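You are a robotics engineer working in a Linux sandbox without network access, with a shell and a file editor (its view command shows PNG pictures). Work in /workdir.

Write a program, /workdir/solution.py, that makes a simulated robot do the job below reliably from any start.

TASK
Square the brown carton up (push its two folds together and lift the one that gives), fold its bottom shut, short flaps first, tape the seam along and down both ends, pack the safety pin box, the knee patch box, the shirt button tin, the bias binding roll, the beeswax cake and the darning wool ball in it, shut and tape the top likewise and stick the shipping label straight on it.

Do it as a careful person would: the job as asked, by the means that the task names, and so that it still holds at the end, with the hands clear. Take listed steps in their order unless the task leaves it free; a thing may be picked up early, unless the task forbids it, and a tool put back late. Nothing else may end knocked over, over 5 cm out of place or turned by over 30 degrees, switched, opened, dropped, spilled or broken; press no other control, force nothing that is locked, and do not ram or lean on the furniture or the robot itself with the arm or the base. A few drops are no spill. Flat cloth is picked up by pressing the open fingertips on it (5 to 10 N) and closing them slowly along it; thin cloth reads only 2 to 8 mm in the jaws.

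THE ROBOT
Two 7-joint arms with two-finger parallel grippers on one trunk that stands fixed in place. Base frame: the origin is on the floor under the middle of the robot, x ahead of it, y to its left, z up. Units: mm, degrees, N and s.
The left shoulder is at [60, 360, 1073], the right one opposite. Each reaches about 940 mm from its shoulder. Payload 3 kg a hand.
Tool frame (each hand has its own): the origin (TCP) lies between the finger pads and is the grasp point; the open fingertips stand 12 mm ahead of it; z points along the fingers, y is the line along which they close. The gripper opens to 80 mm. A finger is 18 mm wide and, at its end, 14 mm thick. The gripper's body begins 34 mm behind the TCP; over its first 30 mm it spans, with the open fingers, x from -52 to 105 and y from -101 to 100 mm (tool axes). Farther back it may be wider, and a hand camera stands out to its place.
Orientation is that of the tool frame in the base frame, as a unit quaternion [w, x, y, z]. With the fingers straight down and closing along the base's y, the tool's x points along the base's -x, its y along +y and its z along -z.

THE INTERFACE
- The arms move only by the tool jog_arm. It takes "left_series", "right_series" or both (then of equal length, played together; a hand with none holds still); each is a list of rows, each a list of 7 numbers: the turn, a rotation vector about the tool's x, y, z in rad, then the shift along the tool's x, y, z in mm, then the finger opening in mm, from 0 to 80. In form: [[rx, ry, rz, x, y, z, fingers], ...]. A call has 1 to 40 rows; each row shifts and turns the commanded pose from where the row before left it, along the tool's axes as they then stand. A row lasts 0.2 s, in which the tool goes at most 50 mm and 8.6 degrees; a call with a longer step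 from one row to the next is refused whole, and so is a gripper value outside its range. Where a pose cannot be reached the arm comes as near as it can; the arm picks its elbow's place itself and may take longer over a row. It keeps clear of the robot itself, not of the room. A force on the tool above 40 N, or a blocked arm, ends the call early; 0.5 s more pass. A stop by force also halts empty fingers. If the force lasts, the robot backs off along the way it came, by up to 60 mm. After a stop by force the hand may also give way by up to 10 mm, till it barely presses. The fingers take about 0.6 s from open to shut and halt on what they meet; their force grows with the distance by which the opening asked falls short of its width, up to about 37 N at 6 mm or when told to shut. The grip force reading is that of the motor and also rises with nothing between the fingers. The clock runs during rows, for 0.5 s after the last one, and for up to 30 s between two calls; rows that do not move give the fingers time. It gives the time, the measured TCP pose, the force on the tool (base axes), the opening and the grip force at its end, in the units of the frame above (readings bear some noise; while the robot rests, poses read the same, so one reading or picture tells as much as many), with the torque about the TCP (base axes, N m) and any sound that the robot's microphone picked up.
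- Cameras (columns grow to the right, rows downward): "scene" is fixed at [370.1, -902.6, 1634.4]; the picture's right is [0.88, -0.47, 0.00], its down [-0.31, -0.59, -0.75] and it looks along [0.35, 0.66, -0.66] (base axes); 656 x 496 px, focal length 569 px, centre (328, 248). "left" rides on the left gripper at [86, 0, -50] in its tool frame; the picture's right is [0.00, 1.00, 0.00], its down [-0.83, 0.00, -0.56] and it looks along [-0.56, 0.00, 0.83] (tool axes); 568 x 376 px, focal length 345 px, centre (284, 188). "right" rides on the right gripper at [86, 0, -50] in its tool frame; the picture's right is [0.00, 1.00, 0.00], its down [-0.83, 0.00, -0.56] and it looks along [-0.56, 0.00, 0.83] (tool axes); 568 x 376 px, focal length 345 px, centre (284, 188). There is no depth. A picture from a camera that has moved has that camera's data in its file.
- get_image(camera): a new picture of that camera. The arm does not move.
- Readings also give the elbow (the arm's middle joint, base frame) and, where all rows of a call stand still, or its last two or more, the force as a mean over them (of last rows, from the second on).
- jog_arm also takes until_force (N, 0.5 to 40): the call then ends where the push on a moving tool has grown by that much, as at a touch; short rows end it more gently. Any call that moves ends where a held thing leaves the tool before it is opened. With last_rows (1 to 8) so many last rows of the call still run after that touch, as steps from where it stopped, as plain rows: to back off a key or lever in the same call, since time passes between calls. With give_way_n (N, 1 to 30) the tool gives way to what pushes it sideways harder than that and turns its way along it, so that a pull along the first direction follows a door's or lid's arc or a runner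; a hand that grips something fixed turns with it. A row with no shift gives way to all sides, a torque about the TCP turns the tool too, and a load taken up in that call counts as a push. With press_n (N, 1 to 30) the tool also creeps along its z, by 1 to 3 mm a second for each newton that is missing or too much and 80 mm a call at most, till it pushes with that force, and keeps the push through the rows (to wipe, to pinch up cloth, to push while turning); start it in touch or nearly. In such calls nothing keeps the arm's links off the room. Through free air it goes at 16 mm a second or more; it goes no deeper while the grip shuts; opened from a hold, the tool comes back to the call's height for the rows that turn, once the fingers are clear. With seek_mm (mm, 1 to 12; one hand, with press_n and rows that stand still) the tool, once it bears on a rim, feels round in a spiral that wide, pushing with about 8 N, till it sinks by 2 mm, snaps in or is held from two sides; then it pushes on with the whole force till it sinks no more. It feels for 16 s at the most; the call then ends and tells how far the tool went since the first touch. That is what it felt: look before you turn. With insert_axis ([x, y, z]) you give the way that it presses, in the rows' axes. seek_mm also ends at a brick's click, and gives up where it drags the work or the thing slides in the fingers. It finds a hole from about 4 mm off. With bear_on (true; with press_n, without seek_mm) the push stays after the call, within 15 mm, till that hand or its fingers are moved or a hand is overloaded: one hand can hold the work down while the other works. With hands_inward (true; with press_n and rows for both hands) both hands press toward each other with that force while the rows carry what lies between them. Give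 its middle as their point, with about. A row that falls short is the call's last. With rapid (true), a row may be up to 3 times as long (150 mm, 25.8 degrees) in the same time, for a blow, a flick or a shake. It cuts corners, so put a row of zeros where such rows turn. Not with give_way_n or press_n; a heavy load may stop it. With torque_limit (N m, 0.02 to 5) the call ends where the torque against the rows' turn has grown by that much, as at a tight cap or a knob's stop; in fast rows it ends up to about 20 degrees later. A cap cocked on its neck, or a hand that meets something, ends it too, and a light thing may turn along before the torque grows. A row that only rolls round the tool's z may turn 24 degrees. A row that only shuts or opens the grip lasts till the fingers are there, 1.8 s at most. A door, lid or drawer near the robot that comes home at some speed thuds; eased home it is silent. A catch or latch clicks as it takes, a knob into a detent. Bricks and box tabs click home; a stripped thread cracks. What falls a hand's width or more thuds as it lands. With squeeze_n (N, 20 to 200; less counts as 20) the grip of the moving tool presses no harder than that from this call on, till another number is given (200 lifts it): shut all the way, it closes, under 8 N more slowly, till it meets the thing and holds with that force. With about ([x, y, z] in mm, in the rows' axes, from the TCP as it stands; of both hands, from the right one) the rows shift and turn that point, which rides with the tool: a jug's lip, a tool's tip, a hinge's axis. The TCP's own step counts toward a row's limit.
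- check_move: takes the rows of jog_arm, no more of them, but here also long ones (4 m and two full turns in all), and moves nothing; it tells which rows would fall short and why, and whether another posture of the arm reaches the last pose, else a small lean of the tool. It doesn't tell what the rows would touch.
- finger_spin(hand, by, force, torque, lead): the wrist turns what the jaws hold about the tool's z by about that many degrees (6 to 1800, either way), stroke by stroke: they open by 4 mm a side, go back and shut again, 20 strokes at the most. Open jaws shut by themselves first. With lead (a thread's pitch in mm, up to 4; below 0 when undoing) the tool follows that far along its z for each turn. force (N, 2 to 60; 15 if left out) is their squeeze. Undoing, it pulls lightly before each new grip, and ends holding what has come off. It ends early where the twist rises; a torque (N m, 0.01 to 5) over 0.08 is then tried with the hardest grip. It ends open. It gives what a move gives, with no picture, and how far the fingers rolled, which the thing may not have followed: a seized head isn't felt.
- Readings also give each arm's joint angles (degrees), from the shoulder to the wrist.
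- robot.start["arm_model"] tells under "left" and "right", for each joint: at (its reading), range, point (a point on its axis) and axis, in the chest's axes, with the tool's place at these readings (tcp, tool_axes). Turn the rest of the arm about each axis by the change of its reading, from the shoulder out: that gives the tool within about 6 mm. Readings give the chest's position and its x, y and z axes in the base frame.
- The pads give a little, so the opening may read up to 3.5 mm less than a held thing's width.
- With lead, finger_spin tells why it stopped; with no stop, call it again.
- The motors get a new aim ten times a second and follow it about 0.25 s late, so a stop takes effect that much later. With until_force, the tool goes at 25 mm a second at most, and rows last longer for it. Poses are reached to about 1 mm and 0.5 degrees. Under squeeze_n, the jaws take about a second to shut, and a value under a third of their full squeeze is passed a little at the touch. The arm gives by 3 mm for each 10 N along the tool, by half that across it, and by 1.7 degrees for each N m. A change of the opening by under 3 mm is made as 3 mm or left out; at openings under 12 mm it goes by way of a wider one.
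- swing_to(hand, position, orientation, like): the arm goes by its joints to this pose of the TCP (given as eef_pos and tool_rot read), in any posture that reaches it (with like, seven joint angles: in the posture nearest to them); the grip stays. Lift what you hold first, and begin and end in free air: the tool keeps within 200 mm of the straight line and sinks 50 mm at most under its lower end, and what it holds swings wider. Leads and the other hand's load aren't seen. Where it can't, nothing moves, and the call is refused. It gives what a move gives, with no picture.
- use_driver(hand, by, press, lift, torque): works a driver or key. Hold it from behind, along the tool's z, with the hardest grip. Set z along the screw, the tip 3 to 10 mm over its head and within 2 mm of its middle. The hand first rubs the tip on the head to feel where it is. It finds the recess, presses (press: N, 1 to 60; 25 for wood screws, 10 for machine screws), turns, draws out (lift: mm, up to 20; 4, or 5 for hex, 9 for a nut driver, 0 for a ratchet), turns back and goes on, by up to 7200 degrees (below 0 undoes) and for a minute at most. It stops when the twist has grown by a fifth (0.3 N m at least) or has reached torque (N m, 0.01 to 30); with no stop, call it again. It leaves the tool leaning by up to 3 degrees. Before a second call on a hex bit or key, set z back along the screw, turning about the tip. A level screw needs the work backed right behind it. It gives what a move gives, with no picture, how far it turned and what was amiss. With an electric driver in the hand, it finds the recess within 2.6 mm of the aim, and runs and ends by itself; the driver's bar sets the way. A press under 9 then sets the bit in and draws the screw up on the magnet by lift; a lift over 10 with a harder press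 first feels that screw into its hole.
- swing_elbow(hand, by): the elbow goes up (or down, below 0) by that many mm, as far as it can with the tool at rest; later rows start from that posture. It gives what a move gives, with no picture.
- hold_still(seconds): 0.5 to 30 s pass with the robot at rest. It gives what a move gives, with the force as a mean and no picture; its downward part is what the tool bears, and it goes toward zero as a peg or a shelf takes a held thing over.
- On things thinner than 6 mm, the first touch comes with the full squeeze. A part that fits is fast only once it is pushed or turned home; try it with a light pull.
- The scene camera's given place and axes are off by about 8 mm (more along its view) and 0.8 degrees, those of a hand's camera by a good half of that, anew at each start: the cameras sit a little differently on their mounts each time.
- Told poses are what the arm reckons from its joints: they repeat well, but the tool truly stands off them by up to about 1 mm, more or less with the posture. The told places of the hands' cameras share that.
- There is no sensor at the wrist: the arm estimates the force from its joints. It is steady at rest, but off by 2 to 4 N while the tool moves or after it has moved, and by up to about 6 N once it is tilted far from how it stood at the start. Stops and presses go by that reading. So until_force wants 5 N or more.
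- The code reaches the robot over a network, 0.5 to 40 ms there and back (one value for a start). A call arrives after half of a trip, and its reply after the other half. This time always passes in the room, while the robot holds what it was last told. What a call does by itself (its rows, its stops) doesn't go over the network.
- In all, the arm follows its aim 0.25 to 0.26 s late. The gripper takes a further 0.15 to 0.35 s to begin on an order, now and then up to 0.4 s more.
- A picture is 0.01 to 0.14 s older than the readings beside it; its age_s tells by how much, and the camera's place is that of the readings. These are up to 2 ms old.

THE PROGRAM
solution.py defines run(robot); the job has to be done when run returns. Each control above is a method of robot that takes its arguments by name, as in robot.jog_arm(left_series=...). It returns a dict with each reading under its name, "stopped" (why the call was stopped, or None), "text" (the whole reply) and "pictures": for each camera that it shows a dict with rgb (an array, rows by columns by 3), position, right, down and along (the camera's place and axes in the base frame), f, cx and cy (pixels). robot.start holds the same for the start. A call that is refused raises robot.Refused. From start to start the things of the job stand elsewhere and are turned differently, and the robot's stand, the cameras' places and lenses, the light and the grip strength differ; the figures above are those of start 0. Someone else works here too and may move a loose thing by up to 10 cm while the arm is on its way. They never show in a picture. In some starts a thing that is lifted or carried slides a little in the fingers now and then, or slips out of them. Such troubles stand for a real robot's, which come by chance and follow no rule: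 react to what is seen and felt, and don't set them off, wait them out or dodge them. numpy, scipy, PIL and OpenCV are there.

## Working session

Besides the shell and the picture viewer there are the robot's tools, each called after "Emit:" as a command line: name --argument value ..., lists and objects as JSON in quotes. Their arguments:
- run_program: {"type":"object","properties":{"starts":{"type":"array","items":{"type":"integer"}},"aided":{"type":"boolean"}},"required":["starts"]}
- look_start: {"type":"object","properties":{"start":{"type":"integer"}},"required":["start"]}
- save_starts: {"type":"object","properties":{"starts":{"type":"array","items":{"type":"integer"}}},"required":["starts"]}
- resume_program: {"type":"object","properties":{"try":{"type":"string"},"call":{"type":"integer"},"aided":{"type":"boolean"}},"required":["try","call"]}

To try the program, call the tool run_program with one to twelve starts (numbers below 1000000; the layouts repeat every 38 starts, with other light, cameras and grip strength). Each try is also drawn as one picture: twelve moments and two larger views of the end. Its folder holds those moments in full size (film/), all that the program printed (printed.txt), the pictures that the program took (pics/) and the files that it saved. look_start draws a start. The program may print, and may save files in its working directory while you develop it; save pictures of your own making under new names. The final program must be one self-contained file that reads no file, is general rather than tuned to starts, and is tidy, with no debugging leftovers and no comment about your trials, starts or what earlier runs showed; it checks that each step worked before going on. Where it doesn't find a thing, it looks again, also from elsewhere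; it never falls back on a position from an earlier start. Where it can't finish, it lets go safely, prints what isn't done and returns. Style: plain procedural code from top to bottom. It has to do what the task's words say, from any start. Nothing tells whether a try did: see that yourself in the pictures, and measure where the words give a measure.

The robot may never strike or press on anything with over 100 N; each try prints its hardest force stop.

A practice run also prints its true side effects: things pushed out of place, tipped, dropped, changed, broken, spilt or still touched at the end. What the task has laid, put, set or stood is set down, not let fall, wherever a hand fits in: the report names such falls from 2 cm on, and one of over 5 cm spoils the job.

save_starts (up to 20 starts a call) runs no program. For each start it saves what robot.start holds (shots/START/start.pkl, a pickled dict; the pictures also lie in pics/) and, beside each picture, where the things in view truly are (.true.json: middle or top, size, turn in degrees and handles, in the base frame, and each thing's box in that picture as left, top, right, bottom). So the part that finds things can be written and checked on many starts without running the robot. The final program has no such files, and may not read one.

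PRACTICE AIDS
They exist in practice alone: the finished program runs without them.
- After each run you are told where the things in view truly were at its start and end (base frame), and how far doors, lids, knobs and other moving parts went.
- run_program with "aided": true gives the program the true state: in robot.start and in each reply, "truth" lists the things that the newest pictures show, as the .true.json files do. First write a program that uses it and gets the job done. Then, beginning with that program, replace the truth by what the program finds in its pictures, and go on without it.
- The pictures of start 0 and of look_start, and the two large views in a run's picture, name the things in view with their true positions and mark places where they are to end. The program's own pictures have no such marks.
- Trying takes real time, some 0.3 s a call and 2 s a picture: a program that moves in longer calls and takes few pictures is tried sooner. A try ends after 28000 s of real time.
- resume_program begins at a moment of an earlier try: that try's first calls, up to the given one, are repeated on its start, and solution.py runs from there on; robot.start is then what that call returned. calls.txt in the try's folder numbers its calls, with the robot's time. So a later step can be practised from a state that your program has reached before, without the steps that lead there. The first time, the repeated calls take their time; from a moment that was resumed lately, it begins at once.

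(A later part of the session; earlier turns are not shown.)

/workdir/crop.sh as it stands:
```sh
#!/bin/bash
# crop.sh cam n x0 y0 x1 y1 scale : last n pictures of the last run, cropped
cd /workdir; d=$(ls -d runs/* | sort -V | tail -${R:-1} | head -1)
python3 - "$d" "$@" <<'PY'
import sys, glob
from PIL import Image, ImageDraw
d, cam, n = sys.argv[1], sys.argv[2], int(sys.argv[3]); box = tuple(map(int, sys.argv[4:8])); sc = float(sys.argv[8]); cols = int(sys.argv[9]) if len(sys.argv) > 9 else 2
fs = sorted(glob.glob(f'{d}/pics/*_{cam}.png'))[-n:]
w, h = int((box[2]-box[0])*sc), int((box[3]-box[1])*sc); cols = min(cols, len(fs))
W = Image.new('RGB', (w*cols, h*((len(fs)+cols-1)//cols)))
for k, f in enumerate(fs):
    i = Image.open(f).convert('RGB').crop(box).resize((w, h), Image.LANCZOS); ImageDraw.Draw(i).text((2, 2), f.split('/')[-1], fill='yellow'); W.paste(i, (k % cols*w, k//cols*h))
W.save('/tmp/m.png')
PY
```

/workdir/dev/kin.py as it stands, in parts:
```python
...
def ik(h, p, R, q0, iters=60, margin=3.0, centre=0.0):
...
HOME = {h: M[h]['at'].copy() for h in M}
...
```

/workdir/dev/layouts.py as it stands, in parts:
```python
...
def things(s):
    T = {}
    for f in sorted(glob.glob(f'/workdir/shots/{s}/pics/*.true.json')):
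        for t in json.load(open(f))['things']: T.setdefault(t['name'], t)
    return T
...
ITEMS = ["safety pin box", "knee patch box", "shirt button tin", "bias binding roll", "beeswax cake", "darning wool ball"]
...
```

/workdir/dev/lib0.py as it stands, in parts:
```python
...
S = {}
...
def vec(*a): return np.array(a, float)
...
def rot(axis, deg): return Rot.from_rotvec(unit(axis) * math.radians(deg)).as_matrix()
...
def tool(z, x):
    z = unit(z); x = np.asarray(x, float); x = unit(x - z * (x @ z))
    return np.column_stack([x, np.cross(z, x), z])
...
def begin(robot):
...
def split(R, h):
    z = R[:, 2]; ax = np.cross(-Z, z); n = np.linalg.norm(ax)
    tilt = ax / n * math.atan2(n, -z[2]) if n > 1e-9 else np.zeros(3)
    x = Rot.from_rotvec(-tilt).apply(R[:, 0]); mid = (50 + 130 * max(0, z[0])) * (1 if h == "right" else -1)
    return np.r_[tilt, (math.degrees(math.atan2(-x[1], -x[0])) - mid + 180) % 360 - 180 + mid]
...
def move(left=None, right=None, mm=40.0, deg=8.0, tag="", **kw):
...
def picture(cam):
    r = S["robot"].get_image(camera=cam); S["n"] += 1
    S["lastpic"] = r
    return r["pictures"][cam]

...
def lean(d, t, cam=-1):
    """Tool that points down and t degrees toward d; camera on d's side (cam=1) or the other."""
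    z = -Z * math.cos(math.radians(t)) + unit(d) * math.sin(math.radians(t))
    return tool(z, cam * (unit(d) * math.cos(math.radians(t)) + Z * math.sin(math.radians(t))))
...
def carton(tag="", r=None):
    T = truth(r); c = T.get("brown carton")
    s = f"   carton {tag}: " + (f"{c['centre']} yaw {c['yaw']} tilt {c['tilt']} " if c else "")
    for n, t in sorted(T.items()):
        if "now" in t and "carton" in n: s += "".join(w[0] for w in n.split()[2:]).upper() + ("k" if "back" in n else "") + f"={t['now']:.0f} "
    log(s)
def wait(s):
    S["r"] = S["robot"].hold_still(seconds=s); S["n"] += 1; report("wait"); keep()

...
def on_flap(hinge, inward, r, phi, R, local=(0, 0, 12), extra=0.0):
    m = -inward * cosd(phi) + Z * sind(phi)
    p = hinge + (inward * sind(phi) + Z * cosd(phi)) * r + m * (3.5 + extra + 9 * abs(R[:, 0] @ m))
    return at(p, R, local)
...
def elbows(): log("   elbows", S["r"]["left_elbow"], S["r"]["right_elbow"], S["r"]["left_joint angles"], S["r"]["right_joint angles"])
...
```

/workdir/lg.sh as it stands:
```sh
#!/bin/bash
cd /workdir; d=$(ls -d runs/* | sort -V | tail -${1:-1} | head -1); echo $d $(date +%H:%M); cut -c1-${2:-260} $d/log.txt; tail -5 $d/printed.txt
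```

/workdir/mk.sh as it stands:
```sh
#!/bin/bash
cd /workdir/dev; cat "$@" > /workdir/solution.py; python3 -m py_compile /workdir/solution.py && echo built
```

View /tmp/m.png

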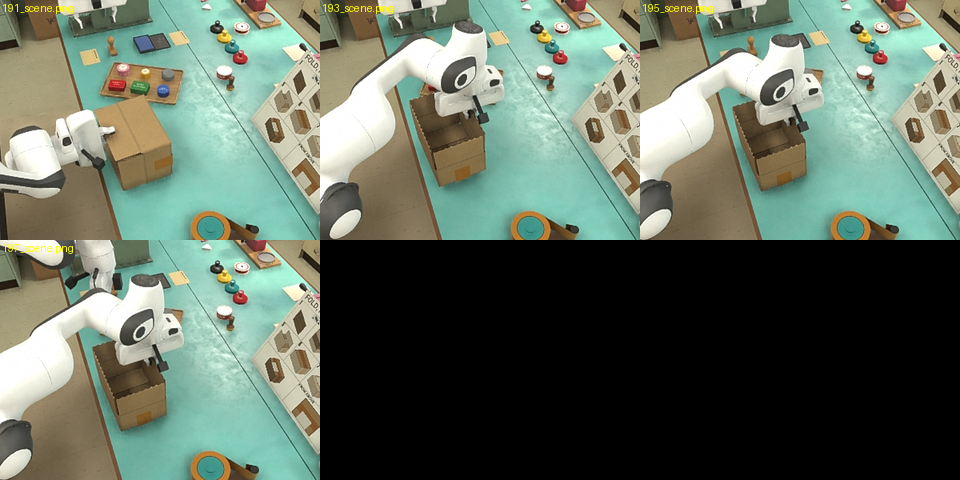

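```bash
cd /workdir; cat > dev/e29.py <<'EOF'
RESUME = ("040_start8", 139)
e = rot(Z, 4) @ Y; l = rot(Z, 4) @ X
def go(robot):
    begin(robot)
    def see(): picture("scene"); carton("", S["lastpic"])
    P = vec(606, 19, 1035.5) - l * 22.5 - e * 70
    G = lambda t: rot(e, t) @ rot(Z, 35) @ tool(l, -e)
    move(left=[(vec(650, 330, 1200), lean(-Y, 20, 1), 80)], right=[(vec(620, -200, 1220), G(70), 40), (P - l * 70 + Z * 100, G(30), 40), (P - l * 60, G(0), 40)]); elbows()
    move(right=[(P, G(0), 40)], mm=12)
    move(right=[(None, None, 0)]); see()
    C = vec(640, 22, 0); Q = C + l * 77 + Z * 1035.5 - e * 70
    move(right=[(P + Z * 40 + l * 20, G(10)), (P + Z * 70 + l * 70, G(45)), (Q + Z * 30, G(93))], mm=15, deg=4); see()
    move(right=[(Q - Z * 2, G(90))], mm=5); see(); elbows()
    def out(phi, r=58, t=None, extra=-3.5):
        t = max(0, phi - 100) * 0.8 if t is None else t
        return (*on_flap(C + e * 110 + Z * 971.5, e, r, phi, lean(-e, t, -1), extra=extra), 40)
    move(left=[(out(-15)[0] + Z * 80, lean(-e, 0), 40), out(-15)])
    last = 0
    for top in (45, 90, 120, 150):
        move(left=[out(phi) for phi in range(last, top + 1, 15)], mm=6, deg=4); carton(top)
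        move(left=[out(phi) for phi in range(top, top // 5 - 1, -15)], mm=6, deg=4); wait(2); see(); last = 15 * (top // 60)
EOF
./mk.sh lib0.py e29.py
```

```text
built
```

Emit:
resume_program --try "040_start8" --call 139 --aided true

```text
start 8: the program ran to its end; ended at 266 s after 2 calls; force stops 0; side effects: none; picture: runs/042_start8/film.png
truly, at the start (base frame, mm): brown carton middle [655.0, 56.0, 882.0], turned -54.0 degrees; safety pin box middle [681.0, 374.0, 896.0], turned -27.0 degrees; brown carton inside top [623.0, 33.0, 958.0], turned -54.0 degrees; knee patch box middle [760.0, 327.0, 898.0], turned -35.0 degrees; shirt button tin middle [839.0, 280.0, 897.0], turned -27.0 degrees; bias binding roll middle [728.0, 453.0, 899.0], turned -35.0 degrees; beeswax cake middle [807.0, 406.0, 896.0], turned -27.0 degrees; darning wool ball middle [886.0, 359.0, 901.0], turned -35.0 degrees; shipping label middle [669.0, -505.0, 955.0], turned -89.0 degrees; brown carton back bottom flap middle [675.0, -115.0, 891.0], turned to 0.0 degrees (shut 90.0, open 0.0); brown carton front bottom flap middle [587.0, 7.0, 882.0], turned to 0.0 degrees (shut 90.0, open 0.0); brown carton left bottom flap middle [570.0, 37.0, 888.0], turned to 0.0 degrees (shut 90.0, open 0.0); brown carton back wall middle [743.0, -65.0, 891.0], turned to 178.0 degrees (shut 90.0, open 0.0); brown carton left wall middle [635.0, 84.0, 888.0], turned to 2.0 degrees (shut 90.0, open 0.0); teal tape gun middle [729.0, -338.0, 909.0], turned 7.0 degrees; brown carton back top flap middle [811.0, -16.0, 891.0], turned to 0.0 degrees (shut 90.0, open 0.0)
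truly, at the end (base frame, mm): brown carton middle [689.0, 25.0, 1035.0], turned -86.0 degrees; safety pin box middle [681.0, 374.0, 896.0], turned -27.0 degrees; knee patch box middle [760.0, 327.0, 898.0], turned -35.0 degrees; shirt button tin middle [839.0, 280.0, 897.0], turned -27.0 degrees; bias binding roll middle [728.0, 453.0, 899.0], turned -35.0 degrees; beeswax cake middle [807.0, 406.0, 896.0], turned -27.0 degrees; darning wool ball middle [886.0, 359.0, 901.0], turned -35.0 degrees; shipping label middle [669.0, -505.0, 955.0], turned -89.0 degrees; brown carton front top flap middle [606.0, 19.0, 1035.0], turned to 0.0 degrees (shut 90.0, open 0.0); brown carton right top flap middle [618.0, -93.0, 959.0], turned to 0.6 degrees (shut 90.0, open 0.0); brown carton right wall middle [697.0, -87.0, 959.0], turned to 89.3 degrees (shut 90.0, open 0.0); brown carton back top flap middle [606.0, 17.0, 883.0], turned to 1.3 degrees (shut 90.0, open 0.0); brown carton left top flap middle [602.0, 131.0, 958.0], turned to -1.3 degrees (shut 90.0, open 0.0); brown carton front bottom flap middle [735.0, 28.0, 997.0], turned to 89.9 degrees (shut 90.0, open 0.0); brown carton back wall middle [689.0, 23.0, 882.0], turned to 90.7 degrees (shut 90.0, open 0.0); brown carton back bottom flap middle [735.0, 27.0, 920.0], turned to 89.5 degrees (shut 90.0, open 0.0)
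truly, parts that move: brown carton back bottom flap turns from 90 (shut) to 0 (open) degrees: 0 at the start, 0 to 89.5 on the way, 89.5 at the end; brown carton front bottom flap turns from 90 (shut) to 0 (open) degrees: 0 at the start, 0 to 89.9 on the way, 89.9 at the end; brown carton left bottom flap turns from 90 (shut) to 0 (open) degrees: 0 at the start, 0 to 89.7 on the way, 89.7 at the end; brown carton back wall turns from 90 (shut) to 0 (open) degrees: 178 at the start, 90.7 to 178 on the way, 90.7 at the end; brown carton left wall turns from 90 (shut) to 0 (open) degrees: 2 at the start, 2 to 89.3 on the way, 89.3 at the end; brown carton back top flap turns from 90 (shut) to 0 (open) degrees: 0 at the start, 0 to 1.3 on the way, 1.3 at the end; brown carton right wall turns from 90 (shut) to 0 (open) degrees: 89.3 at the start, 89.3 to 89.3 on the way, 89.3 at the end; brown carton right bottom flap turns from 90 (shut) to 0 (open) degrees: 89.7 at the start, 89.7 to 89.7 on the way, 89.7 at the end
```

```bash
cd /workdir; ./lg.sh 1 220; ./crop.sh scene 6 100 50 500 350 0.8 3
```

```text
runs/042_start8 23:24
[140]  t=266 |l 650,330,1200.4 e=0.6/0.1 F=-0.3,0.8,0.5 g=80.0 |r 528,-59,1063.0 e=27.6/8.9 F=1.9,1.4,-2.3 g=40.0 <right hand out of reach, approached as far as the arm can: row 39 (row 39: joint 5, 7 at its end (1 is at
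   carton abort: [689.0, 25.0, 1035.0] yaw -86.0 tilt 180 BBFk=90 BTFk=1 BWk=91 FBF=90 FTF=0 LTF=-1 RBF=90 RTF=1 RW=89 
```

View /tmp/m.png

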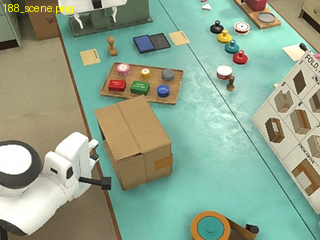

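```bash
cd /workdir; cat > dev/e30.py <<'EOF'
RESUME = ("041_start8", 148)
e = rot(Z, 4) @ Y; l = rot(Z, 4) @ X
def go(robot):
    begin(robot)
    def see(): picture("scene"); carton("", S["lastpic"])
    C = vec(640, 23, 0); Q = C + l * 77 + Z * 1035.5 - e * 70
    move(right=[(None, None, 20)] * 4 + [(Q, lean(e, 40), 20)], mm=15); move(right=[(None, None, 0)]); move(right=[(Q - Z * 2,)]); elbows()
    def out(phi, r=58, t=None, extra=-3.5):
        t = max(0, phi - 100) * 0.8 if t is None else t
        return (*on_flap(C + e * 110 + Z * 971.5, e, r, phi, lean(-e, t, -1), extra=extra), 40)
    move(left=[(out(-15)[0] + Z * 80, lean(-e, 0), 40), out(-15)])
    last = 0
    for top in (45, 90, 120, 150):
        move(left=[out(phi) for phi in range(last, top + 1, 15)], mm=6, deg=4); carton(top)
        move(left=[out(phi) for phi in range(top, top // 5 - 1, -15)], mm=6, deg=4); wait(2); see(); last = 15 * (top // 60)
EOF
./mk.sh lib0.py e30.py
```

```text
built
```

Emit:
resume_program --try "041_start8" --call 148 --aided true

```text
start 8: the program ran to its end; ended at 331 s after 20 calls; force stops 0; side effects: kit box front top is still touched; picture: runs/043_start8/film.png
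truly, at the start (base frame, mm): brown carton middle [655.0, 56.0, 882.0], turned -54.0 degrees; safety pin box middle [681.0, 374.0, 896.0], turned -27.0 degrees; brown carton inside top [623.0, 33.0, 958.0], turned -54.0 degrees; knee patch box middle [760.0, 327.0, 898.0], turned -35.0 degrees; shirt button tin middle [839.0, 280.0, 897.0], turned -27.0 degrees; bias binding roll middle [728.0, 453.0, 899.0], turned -35.0 degrees; beeswax cake middle [807.0, 406.0, 896.0], turned -27.0 degrees; darning wool ball middle [886.0, 359.0, 901.0], turned -35.0 degrees; shipping label middle [669.0, -505.0, 955.0], turned -89.0 degrees; brown carton back bottom flap middle [675.0, -115.0, 891.0], turned to 0.0 degrees (shut 90.0, open 0.0); brown carton front bottom flap middle [587.0, 7.0, 882.0], turned to 0.0 degrees (shut 90.0, open 0.0); brown carton left bottom flap middle [570.0, 37.0, 888.0], turned to 0.0 degrees (shut 90.0, open 0.0); brown carton back wall middle [743.0, -65.0, 891.0], turned to 178.0 degrees (shut 90.0, open 0.0); brown carton left wall middle [635.0, 84.0, 888.0], turned to 2.0 degrees (shut 90.0, open 0.0); teal tape gun middle [729.0, -338.0, 909.0], turned 7.0 degrees; brown carton back top flap middle [811.0, -16.0, 891.0], turned to 0.0 degrees (shut 90.0, open 0.0)
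truly, at the end (base frame, mm): brown carton middle [716.0, 26.0, 927.0], turned -86.0 degrees; knee patch box middle [760.0, 327.0, 898.0], turned -35.0 degrees; shirt button tin middle [839.0, 280.0, 897.0], turned -27.0 degrees; beeswax cake middle [807.0, 406.0, 896.0], turned -27.0 degrees; darning wool ball middle [886.0, 359.0, 901.0], turned -35.0 degrees; shipping label middle [669.0, -505.0, 955.0], turned -89.0 degrees; brown carton left top flap middle [628.0, 168.0, 978.0], turned to -77.9 degrees (shut 90.0, open 0.0); brown carton front top flap middle [717.0, 26.0, 1011.0], turned to 0.2 degrees (shut 90.0, open 0.0); brown carton right top flap middle [649.0, -91.0, 1008.0], turned to 0.6 degrees (shut 90.0, open 0.0); brown carton left wall middle [631.0, 131.0, 928.0], turned to 89.2 degrees (shut 90.0, open 0.0); brown carton right wall middle [648.0, -92.0, 928.0], turned to 89.2 degrees (shut 90.0, open 0.0); brown carton back top flap middle [565.0, 13.0, 1013.0], turned to 1.3 degrees (shut 90.0, open 0.0); brown carton left bottom flap middle [634.0, 93.0, 886.0], turned to 89.7 degrees (shut 90.0, open 0.0); brown carton front bottom flap middle [678.0, 23.0, 882.0], turned to 89.8 degrees (shut 90.0, open 0.0); brown carton back wall middle [563.0, 13.0, 929.0], turned to 90.8 degrees (shut 90.0, open 0.0); brown carton back bottom flap middle [601.0, 16.0, 882.0], turned to 89.5 degrees (shut 90.0, open 0.0)
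truly, parts that move: brown carton back bottom flap turns from 90 (shut) to 0 (open) degrees: 0 at the start, 0 to 89.5 on the way, 89.5 at the end; brown carton front bottom flap turns from 90 (shut) to 0 (open) degrees: 0 at the start, 0 to 89.9 on the way, 89.8 at the end; brown carton left bottom flap turns from 90 (shut) to 0 (open) degrees: 0 at the start, 0 to 89.7 on the way, 89.7 at the end; brown carton back wall turns from 90 (shut) to 0 (open) degrees: 178 at the start, 90.7 to 178 on the way, 90.8 at the end; brown carton left wall turns from 90 (shut) to 0 (open) degrees: 2 at the start, 2 to 89.3 on the way, 89.2 at the end; brown carton back top flap turns from 90 (shut) to 0 (open) degrees: 0 at the start, 0 to 1.3 on the way, 1.3 at the end; brown carton right wall turns from 90 (shut) to 0 (open) degrees: 89.3 at the start, 89.2 to 89.3 on the way, 89.2 at the end; brown carton right bottom flap turns from 90 (shut) to 0 (open) degrees: 89.7 at the start, 89.7 to 89.7 on the way, 89.7 at the end
```

```bash
cd /workdir; ./lg.sh 1 200; ./crop.sh scene 4 100 50 500 350 0.8 2
```

```text
runs/043_start8 23:28
[149]  t=279 |l 650,330,1200.5 e=0.5/0.2 F=0.6,1.7,0.6 g=80.0 |r 722,-41,1033.2 e=2.4/0.6 F=1.5,1.0,-0.9 g=20.2
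[150]  t=282 |l 650,330,1200.6 e=0.7/0.2 F=0.5,1.7,0.7 g=80.0 |r 722,-42,1033.3 e=2.3/0.6 F=1.5,1.4,-0.5 g=3.2
[151]  t=282 |l 650,330,1200.7 e=0.7/0.2 F=0.6,1.6,0.6 g=80.0 |r 722,-42,1032.8 e=1.3/0.5 F=1.3,0.7,3.0 g=3.2
   elbows [170.2, 367.9, 1380.0] [295.7, -328.8, 1296.1] [-7.0, 5.2, 3.6, 94.3, 19.9, 82.1, 83.4] [-0.8, 33.2, 24.3, 86.8, 30.8, 55.6, -91.6]
[152]  t=288 |l 634,109,1037.3 e=0.3/0.1 F=-0.5,1.8,0.1 g=40.0 |r 722,-42,1032.8 e=1.2/0.5 F=1.5,0.9,2.8 g=3.2
[153]  t=291 |l 630,169,1031.1 e=2.1/0.5 F=-0.6,-2.5,2.9 g=40.0 |r 722,-41,1032.7 e=0.8/0.5 F=1.0,2.9,3.3 g=3.2
   carton 45: [717.0, 28.0, 927.0] yaw -86.0 tilt 90 BTFk=1 FBF=90 FTF=0 LBF=90 LTF=-43 LW=89 RBF=90 RTF=1 RW=89 
[154]  t=293 |l 632,140,1042.3 e=1.0/0.2 F=-0.6,0.6,-0.5 g=40.0 |r 722,-41,1032.7 e=0.8/0.4 F=0.9,2.4,2.9 g=3.2
[155] wait t=295 |l 632,140,1042.4 e=1.0/0.2 F=-0.4,0.7,-0.6 g=40.0 |r 722,-41,1032.7 e=0.8/0.4 F=1.0,2.5,3.6 g=3.2
   carton : [716.0, 28.0, 927.0] yaw -86.0 tilt 89 BTFk=1 FBF=90 FTF=0 LBF=90 LTF=-19 LW=89 RBF=90 RTF=1 RW=89 
[157]  t=300 |l 628,190,984.2 e=0.7/0.3 F=-0.2,-0.5,3.3 g=40.0 |r 722,-41,1032.7 e=0.8/0.5 F=0.7,2.7,3.5 g=3.2
   carton 90: [716.0, 28.0, 927.0] yaw -86.0 tilt 89 BTFk=1 FBF=90 FTF=0 LBF=90 LTF=-90 LW=89 RBF=90 RTF=1 RW=89 
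[158]  t=303 |l 631,155,1037.6 e=0.1/0.2 F=-0.8,2.4,-1.2 g=40.0 |r 722,-42,1032.6 e=0.9/0.5 F=1.0,2.4,3.7 g=3.2
[159] wait t=306 |l 631,155,1037.6 e=0.4/0.2 F=-0.9,2.5,-1.2 g=40.0 |r 722,-42,1032.7 e=0.8/0.5 F=1.0,2.1,3.4 g=3.2
   carton : [716.0, 28.0, 927.0] yaw -86.0 tilt 89 BTFk=1 FBF=90 FTF=0 LBF=90 LTF=-45 LW=89 RBF=90 RTF=1 RW=89 
[161]  t=311 |l 629,188,956.6 e=1.0/0.1 F=-0.3,2.9,3.4 g=40.0 |r 722,-42,1032.6 e=1.0/0.6 F=1.2,1.3,3.9 g=3.2
   carton 120: [716.0, 28.0, 927.0] yaw -86.0 tilt 89 BTFk=1 FBF=90 FTF=0 LBF=90 LTF=-120 LW=89 RBF=90 RTF=1 RW=89 
[162]  t=315 |l 630,155,1037.9 e=0.4/0.3 F=-1.2,1.7,-0.8 g=40.0 |r 722,-42,1032.5 e=1.3/0.4 F=1.3,1.6,3.3 g=3.2
[163] wait t=318 |l 631,155,1037.8 e=0.3/0.3 F=-1.3,1.8,-0.6 g=40.0 |r 722,-42,1032.5 e=1.3/0.4 F=1.6,1.3,3.5 g=3.2
   carton : [716.0, 27.0, 927.0] yaw -86.0 tilt 89 BTFk=1 FBF=90 FTF=0 LBF=90 LTF=-61 LW=89 RBF=90 RTF=1 RW=89 
[165]  t=323 |l 630,174,932.4 e=1.5/0.3 F=2.1,4.3,2.2 g=40.2 |r 722,-43,1032.6 e=2.1/0.5 F=1.5,-0.1,3.6 g=3.2
   carton 150: [716.0, 26.0, 927.0] yaw -86.0 tilt 89 BTFk=1 FBF=90 FTF=0 LBF=90 LTF=-148 LW=89 RBF=90 RTF=1 RW=89 
[166]  t=329 |l 631,155,1037.4 e=0.5/0.3 F=-0.4,1.8,-0.9 g=40.0 |r 722,-43,1032.6 e=2.1/0.5 F=1.9,0.1,2.5 g=3.5
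[167] wait t=331 |l 631,155,1037.6 e=0.6/0.3 F=-0.5,1.8,-1.0 g=40.0 |r 722,-43,1032.6 e=2.1/0.6 F=1.3,-0.2,3.3 g=3.5
   carton : [716.0, 26.0, 927.0] yaw -86.0 tilt 89 BTFk=1 FBF=90 FTF=0 LBF=90 LTF=-78 LW=89 RBF=90 RTF=1 RW=89 
```

View /tmp/m.png

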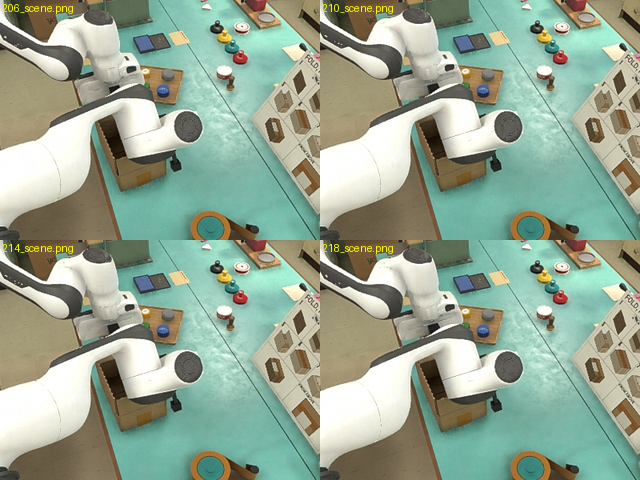

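```bash
cd /workdir; cat > dev/e31.py <<'EOF'
RESUME = ("043_start8", 168)
e = rot(Z, 4) @ Y; l = rot(Z, 4) @ X
def go(robot):
    begin(robot)
    def see(): picture("scene"); carton("", S["lastpic"])
    C = vec(639.5, 20, 0)
    def inn(phi, r=62):
        t = 55 if phi < -30 else max(25, 55 - (phi + 30) * 0.5)
        return (*on_flap(C + e * 110 + Z * 971.5, -e, r, phi, lean(-e, t, -1 if False else 1)), 40)
    def inn(phi, r=62):
        t = 70 if phi < -60 else max(30, 70 - (phi + 60) * 0.5)
        return (*on_flap(C + e * 110 + Z * 971.5, -e, r, phi, lean(-e, t, 1)), 40)
    R = lean(-e, 70, 1)
    move(left=[(vec(630, 240, 1100), lean(-e, 10, -1)), (vec(630, 280, 1100), R)]); elbows()
    move(left=[(inn(-95)[0] + e * 40, R), inn(-95)], mm=15)
    last = -90
    for top in (0, 45, 90):
        move(left=[inn(phi) for phi in range(last, top + 1, 15)], mm=6, deg=4); carton(top)
        move(left=[inn(phi) for phi in range(top, top - 91, -15)], mm=6, deg=4); wait(2); see(); last = top - 90
EOF
./mk.sh lib0.py e31.py
```

```text
built
```

Emit:
resume_program --try "043_start8" --call 168 --aided true

```text
start 8: the program ran to its end; ended at 376 s after 12 calls; force stops 1, the hardest at 47 N; side effects: kit box left top is still touched; kit box front top is still touched; kit box back top is still touched; picture: runs/044_start8/film.png
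truly, at the start (base frame, mm): brown carton middle [655.0, 56.0, 882.0], turned -54.0 degrees; safety pin box middle [681.0, 374.0, 896.0], turned -27.0 degrees; brown carton inside top [623.0, 33.0, 958.0], turned -54.0 degrees; knee patch box middle [760.0, 327.0, 898.0], turned -35.0 degrees; shirt button tin middle [839.0, 280.0, 897.0], turned -27.0 degrees; bias binding roll middle [728.0, 453.0, 899.0], turned -35.0 degrees; beeswax cake middle [807.0, 406.0, 896.0], turned -27.0 degrees; darning wool ball middle [886.0, 359.0, 901.0], turned -35.0 degrees; shipping label middle [669.0, -505.0, 955.0], turned -89.0 degrees; brown carton back bottom flap middle [675.0, -115.0, 891.0], turned to 0.0 degrees (shut 90.0, open 0.0); brown carton front bottom flap middle [587.0, 7.0, 882.0], turned to 0.0 degrees (shut 90.0, open 0.0); brown carton left bottom flap middle [570.0, 37.0, 888.0], turned to 0.0 degrees (shut 90.0, open 0.0); brown carton back wall middle [743.0, -65.0, 891.0], turned to 178.0 degrees (shut 90.0, open 0.0); brown carton left wall middle [635.0, 84.0, 888.0], turned to 2.0 degrees (shut 90.0, open 0.0); teal tape gun middle [729.0, -338.0, 909.0], turned 7.0 degrees; brown carton back top flap middle [811.0, -16.0, 891.0], turned to 0.0 degrees (shut 90.0, open 0.0)
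truly, at the end (base frame, mm): brown carton middle [717.0, 24.0, 927.0], turned -86.0 degrees; safety pin box middle [681.0, 374.0, 896.0], turned -27.0 degrees; knee patch box middle [760.0, 327.0, 898.0], turned -35.0 degrees; shirt button tin middle [839.0, 280.0, 897.0], turned -27.0 degrees; bias binding roll middle [728.0, 453.0, 899.0], turned -35.0 degrees; beeswax cake middle [807.0, 406.0, 896.0], turned -27.0 degrees; darning wool ball middle [886.0, 359.0, 901.0], turned -35.0 degrees; shipping label middle [669.0, -505.0, 955.0], turned -89.0 degrees; brown carton left top flap middle [636.0, 100.0, 995.0], turned to 48.8 degrees (shut 90.0, open 0.0); brown carton front top flap middle [718.0, 24.0, 1011.0], turned to 0.2 degrees (shut 90.0, open 0.0); brown carton right top flap middle [650.0, -94.0, 1008.0], turned to 0.6 degrees (shut 90.0, open 0.0); brown carton left wall middle [632.0, 128.0, 928.0], turned to 89.1 degrees (shut 90.0, open 0.0); brown carton back top flap middle [566.0, 10.0, 1013.0], turned to 1.1 degrees (shut 90.0, open 0.0); brown carton right wall middle [649.0, -95.0, 928.0], turned to 89.1 degrees (shut 90.0, open 0.0); brown carton left bottom flap middle [635.0, 90.0, 886.0], turned to 89.7 degrees (shut 90.0, open 0.0); brown carton back wall middle [564.0, 10.0, 929.0], turned to 90.9 degrees (shut 90.0, open 0.0)
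truly, parts that move: brown carton back bottom flap turns from 90 (shut) to 0 (open) degrees: 0 at the start, 0 to 0 on the way, 0 at the end; brown carton front bottom flap turns from 90 (shut) to 0 (open) degrees: 0 at the start, 0 to 89.9 on the way, 89.8 at the end; brown carton left bottom flap turns from 90 (shut) to 0 (open) degrees: 0 at the start, 0 to 89.7 on the way, 89.7 at the end; brown carton back wall turns from 90 (shut) to 0 (open) degrees: 178 at the start, 90.7 to 178 on the way, 90.9 at the end; brown carton left wall turns from 90 (shut) to 0 (open) degrees: 2 at the start, 2 to 89.3 on the way, 89.1 at the end; brown carton back top flap turns from 90 (shut) to 0 (open) degrees: 0 at the start, 0 to 1.3 on the way, 1.1 at the end; brown carton front top flap turns from 90 (shut) to 0 (open) degrees: 0.2 at the start, -0.3 to 0.4 on the way, 0.2 at the end; brown carton right top flap turns from 90 (shut) to 0 (open) degrees: 0.6 at the start, 0.6 to 0.6 on the way, 0.6 at the end
```

```bash
cd /workdir; ./lg.sh 1 200
```

```text
runs/044_start8 23:34
[169]  t=337 |l 630,280,1100.6 e=0.7/0.3 F=1.4,3.4,-0.2 g=40.0 |r 722,-42,1032.5 e=1.5/0.5 F=2.3,0.0,3.7 g=3.5
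   elbows [189.1, 388.1, 1371.9] [297.0, -330.1, 1295.8] [-15.1, 9.2, 4.7, 115.9, 69.5, 83.1, 55.2] [-0.9, 33.2, 24.4, 86.8, 30.8, 55.6, -91.6]
[170]  t=340 |l 626,202,958.5 e=0.9/0.2 F=1.5,2.7,0.8 g=40.0 |r 722,-42,1032.5 e=1.5/0.6 F=2.0,0.3,4.1 g=3.5
[171]  t=346 |l 630,147,1043.8 e=1.3/0.2 F=0.4,2.7,0.6 g=40.0 |r 722,-42,1032.5 e=1.5/0.6 F=1.9,0.4,3.5 g=3.5
   carton 0: [716.0, 27.0, 927.0] yaw -86.0 tilt 89 BTFk=1 FTF=0 LTF=1 LW=89 RBF=90 RTF=1 RW=89 
[172]  t=351 |l 626,203,964.2 e=0.8/0.3 F=1.0,3.6,0.0 g=40.0 |r 722,-42,1032.5 e=1.5/0.6 F=1.3,-0.1,3.3 g=3.2
[173] wait t=353 |l 626,203,964.3 e=0.9/0.4 F=1.0,3.6,0.1 g=40.0 |r 722,-42,1032.5 e=1.5/0.6 F=1.6,0.0,3.6 g=3.5
   carton : [716.0, 27.0, 927.0] yaw -86.0 tilt 89 FTF=0 LBF=90 LTF=-28 LW=89 RBF=90 RTF=1 RW=89 
[175]  t=361 |l 634,96,1030.4 e=0.7/0.3 F=0.0,2.9,1.2 g=40.0 |r 722,-42,1032.5 e=1.5/0.6 F=2.0,0.3,3.7 g=3.5
   carton 45: [716.0, 27.0, 927.0] yaw -86.0 tilt 89 BTFk=1 FTF=0 LBF=90 LTF=44 LW=89 RTF=1 RW=89 
[176]  t=366 |l 627,192,1013.3 e=1.1/0.4 F=2.1,3.1,-0.6 g=40.0 |r 722,-42,1032.4 e=1.5/0.6 F=1.6,-0.3,3.8 g=3.2
[177] wait t=369 |l 627,192,1013.5 e=1.3/0.3 F=2.1,3.0,-0.5 g=40.0 |r 722,-42,1032.4 e=1.5/0.6 F=1.7,0.1,3.5 g=3.5
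   carton : [716.0, 27.0, 927.0] yaw -86.0 tilt 89 FTF=0 LBF=90 LTF=9 LW=89 RBF=90 RTF=1 RW=89 
[179]  t=376 |l 638,88,1026.4 e=39.3/1.2 F=0.3,3.6,4.0 g=40.0 |r 724,-46,1032.3 e=4.7/0.6 F=2.7,-0.7,3.0 g=3.5 <stopped in row 33 (left hand): the force on the tool passed its limit at 47 N (the readi
   carton abort: [717.0, 24.0, 927.0] yaw -86.0 tilt 89 BTFk=1 FTF=0 LBF=90 LTF=49 LW=89 RTF=1 RW=89 
```

```bash
cd /workdir/dev; cat kin.py; python3 - <<'EOF'
from layouts import *
for s in range(38):
    T=things(s)
    d=[(round(math.hypot(T[i]['centre'][0]-60,T[i]['centre'][1]-360)) if i in T else None) for i in ITEMS]
    print(s,d,[T[i]['yaw'] if i in T else None for i in ITEMS[:2]+ITEMS[4:5]], T.get('order tray',{}).get('centre'), T.get('order tray',{}).get('yaw'))
EOF
```

```text
import math, pickle
import numpy as np
from scipy.spatial.transform import Rotation as Rot
_st = pickle.load(open('/workdir/shots/0/start.pkl','rb'))
MODEL = _st['arm_model']; CHEST = np.array([0,0,1073.0])
M = {h: {k: np.array(v, float) for k, v in MODEL[h].items()} for h in MODEL}
for h in M:
    M[h]['axis'] /= np.linalg.norm(M[h]['axis'], axis=1)[:, None]
    a = M[h]['axis']
    M[h]['K'] = np.array([[[0,-v[2],v[1]],[v[2],0,-v[0]],[-v[1],v[0],0]] for v in a])
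    M[h]['KK'] = M[h]['K'] @ M[h]['K']
def fk(h, q):
    m = M[h]; d = np.radians(q - m['at'])
    Rs = np.eye(3) + np.sin(d)[:,None,None]*m['K'] + (1-np.cos(d))[:,None,None]*m['KK']
    R = np.eye(3); t = CHEST.copy(); P = np.empty((7,3)); A = np.empty((7,3))
    for i in range(7):
        P[i] = R @ m['point'][i] + t; A[i] = R @ m['axis'][i]
        R = R @ Rs[i]; t = P[i] - R @ m['point'][i]
    return R @ m['tcp'] + t, R @ m['tool_axes'].T, P, A
def rotvec(E):
    v = np.array([E[2,1]-E[1,2], E[0,2]-E[2,0], E[1,0]-E[0,1]])/2
    s = np.linalg.norm(v); c = (np.trace(E)-1)/2
    if s < 1e-6: return v if c > 0 else Rot.from_matrix(E).as_rotvec()
    return v/s*math.atan2(s,c)
def ik(h, p, R, q0, iters=60, margin=3.0, centre=0.0):
    m = M[h]; lo = m['range'][:,0]+margin; hi = m['range'][:,1]-margin
    q = np.clip(np.array(q0,float), lo, hi); mid = (lo+hi)/2
    for it in range(iters):
        t, T, P, A = fk(h, q)
        e = np.r_[(p-t)/300, rotvec(R @ T.T)]
        n = np.linalg.norm(e)
        if n < 5e-4 and (centre == 0 or it > 15): break
        J = np.vstack([np.cross(A, t-P).T/300, A.T])
        if n > 0.4: e = e*0.4/n
        free = np.ones(7)
        for _ in range(2):
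            Jf = J*free
            Ji = Jf.T @ np.linalg.inv(Jf @ Jf.T + 1e-3*np.eye(6))
            dq = Ji @ e
            if centre and it < iters - 8:
                g = -centre*free*((q-mid)/(hi-lo)*2)**5
                dq += g - Ji @ (Jf @ g)
            qn = q + np.degrees(dq)
            bad = ((qn < lo) & (q <= lo+1e-6)) | ((qn > hi) & (q >= hi-1e-6))
            if not bad.any(): break
            free[bad] = 0
        q = np.clip(qn, lo, hi)
    t, T, P, A = fk(h, q)
    return q, np.linalg.norm(p-t), math.degrees(np.linalg.norm(rotvec(R @ T.T)))
HOME = {h: M[h]['at'].copy() for h in M}
def slack(h, q):
    r = M[h]['range']; return float(np.minimum(q-r[:,0], r[:,1]-q).min())
def ik_any(h, p, R, n=12, seed=0):
    rng = np.random.default_rng(seed); out = []
    r = M[h]['range']
    for i in range(n):
        q0 = HOME[h] if i == 0 else HOME[h] + rng.normal(0, 1, 7)*[50,30,60,30,70,40,90]
        q, e, a = ik(h, p, R, q0, centre=0.3)
        if e < 1 and a < 0.5: out.append(q)
    return out
if __name__ == '__main__':
    import time
    for h in M:
        print(h, fk(h, np.zeros(7))[2].round(0), fk(h, np.zeros(7))[3].round(2), fk(h, np.zeros(7))[0], fk(h, np.zeros(7))[1].round(2))
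    t, T, P, A = fk('right', np.array([3.4, 53.0, 1.0, 24.5, 1.1, 126.9, 4.5])); print(t, Rot.from_matrix(T).as_quat(), P[3])
    t0=time.time(); print(ik('right', np.array([700,-100,900.]), np.diag([-1.,1,-1]), HOME['right']), time.time()-t0)
0 [630, 717, 806, 605, 696, 786] [4.0, -4.0, 4.0] [743.0, 187.0, 887.0] 0.0
1 [718, 791, 869, 665, 744, 826] [24.0, 16.0, 24.0] None None
2 [413, 505, 596, 430, 519, 608] [-13.0, -21.0, -13.0] [565.0, 292.0, 887.0] -17.0
3 [807, 716, 628, 831, 745, 660] [-157.0, -165.0, -157.0] None None
4 [638, 648, 670, 730, 739, 758] [-84.0, -92.0, -84.0] None None
5 [772, 697, 626, 726, 645, 568] [136.0, 128.0, 136.0] None None
6 [798, 705, 614, 795, 703, 610] [176.0, 168.0, 176.0] [759.0, 289.0, 887.0] 172.0
7 [688, 774, 862, 661, 751, 841] [14.0, 6.0, 14.0] None None
8 [621, 701, 783, 674, 748, 826] [-27.0, -35.0, -27.0] None None
9 [483, 571, 659, 459, 550, 641] [10.0, 2.0, 10.0] [615.0, 294.0, 887.0] 6.0
10 [664, 574, 485, 653, 560, 468] [170.0, 162.0, 170.0] [623.0, 304.0, 887.0] 166.0
11 [556, 647, 738, 546, 638, 730] [13.0, 5.0, 13.0] [700.0, 401.0, 887.0] 9.0
12 [519, 587, 662, 589, 649, 717] [-41.0, -49.0, -41.0] None None
13 [701, 621, 545, 748, 674, 605] [-143.0, -151.0, -143.0] [706.0, 332.0, 887.0] -147.0
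14 [421, 510, 599, 404, 496, 588] [4.0, -4.0, 4.0] [555.0, 285.0, 887.0] 0.0
15 [543, 519, 510, 630, 609, 602] [-96.0, -104.0, -96.0] [624.0, 360.0, 887.0] -100.0
16 [507, 596, 688, 534, 621, 708] [-18.0, -26.0, -18.0] [662.0, 287.0, 887.0] -22.0
17 [760, 671, 582, 785, 699, 614] [-164.0, -172.0, -164.0] [740.0, 288.0, 887.0] -168.0
18 [559, 649, 739, 590, 675, 762] [-18.0, -26.0, -18.0] None None
19 [667, 743, 823, 617, 699, 783] [23.0, 15.0, 23.0] [769.0, 235.0, 887.0] 19.0
20 [606, 637, 677, 695, 722, 759] [-75.0, -83.0, -75.0] None None
21 [827, 737, 646, 822, 730, 637] [167.0, 159.0, 167.0] None None
22 [684, 619, 562, 749, 690, 639] [-138.0, -146.0, -138.0] [697.0, 212.0, 887.0] -142.0
23 [724, 633, 541, 739, 650, 562] [-166.0, -174.0, -166.0] None None
24 [767, 684, 603, 735, 648, 562] [158.0, 150.0, 158.0] [724.0, 332.0, 887.0] 154.0
25 [723, 631, 539, 731, 641, 551] [178.0, 170.0, 178.0] [680.0, 226.0, 887.0] 174.0
26 [867, 778, 690, 894, 807, 723] [-164.0, -172.0, -164.0] None None
27 [817, 816, 825, 725, 724, 734] [82.0, 74.0, 82.0] None None
28 [699, 791, 883, 700, 792, 884] [-7.0, -15.0, -7.0] None None
29 [788, 696, 604, 797, 707, 617] [-168.0, -176.0, -168.0] None None
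30 [490, 577, 665, 465, 556, 647] [7.0, -1.0, 7.0] [615.0, 259.0, 887.0] 3.0
31 [623, 636, 663, 714, 726, 749] [-89.0, -97.0, -89.0] [717.0, 180.0, 887.0] -93.0
32 [440, 529, 619, 474, 558, 643] [-11.0, -19.0, -11.0] [601.0, 394.0, 887.0] -15.0
33 [457, 546, 636, 441, 533, 625] [15.0, 7.0, 15.0] [597.0, 383.0, 887.0] 11.0
34 [655, 738, 824, 619, 707, 796] [6.0, -2.0, 6.0] [746.0, 138.0, 887.0] 2.0
35 [590, 581, 586, 500, 489, 495] [95.0, 87.0, 95.0] [595.0, 349.0, 887.0] 91.0
36 [442, 527, 615, 412, 503, 593] [14.0, 6.0, 14.0] None None
37 [771, 778, 796, 863, 869, 885] [-84.0, -92.0, -84.0] None None
```

```bash
cd /workdir/dev; cat > reach.py <<'EOF'
from kin import *
exec(open('lib0.py').read().split("def begin")[0]); exec("def lean"+open('lib0.py').read().split("def lean")[1].split("def carton")[0])
for z in (902, 985):
  for t in (0,10,20,30,40,50):
    q=HOME['left']; best=0
    for d in range(600,1050,5):
        q,e,a=ik('left',vec(60+d,360,z),lean(X,t,1),q if d>600 else np.array([0,30,0,90,0,60,-170.]),margin=1)
        if e<1: best=d; qb=q
        else: break
    print(z,t,best,qb.round())
EOF
python3 reach.py
```

```text
902 0 805 [  -0.   69.    1.   34.   -1.   78. -180.]
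902 10 840 [  -0.   70.    1.   35.   -1.   66. -180.]
902 20 870 [  -0.   70.    1.   37.   -1.   53. -180.]
902 30 895 [  -1.   72.    2.   38.   -2.   40. -179.]
902 40 915 [  -1.   77.    2.   34.   -3.   29. -179.]
902 50 0 [  -1.   77.    2.   34.   -3.   29. -179.]
985 0 795 [  -0.   61.    1.   36.   -1.   83. -180.]
985 10 835 [  -0.   67.    1.   27.   -1.   76. -180.]
985 20 865 [  -0.   63.    1.   38.   -1.   59. -180.]
985 30 895 [  -0.   66.    1.   36.   -1.   47. -180.]
985 40 920 [  -0.   74.    1.   27.   -1.   39. -180.]
985 50 935 [  -0.   77.    0.   27.   -1.   26. -180.]
```

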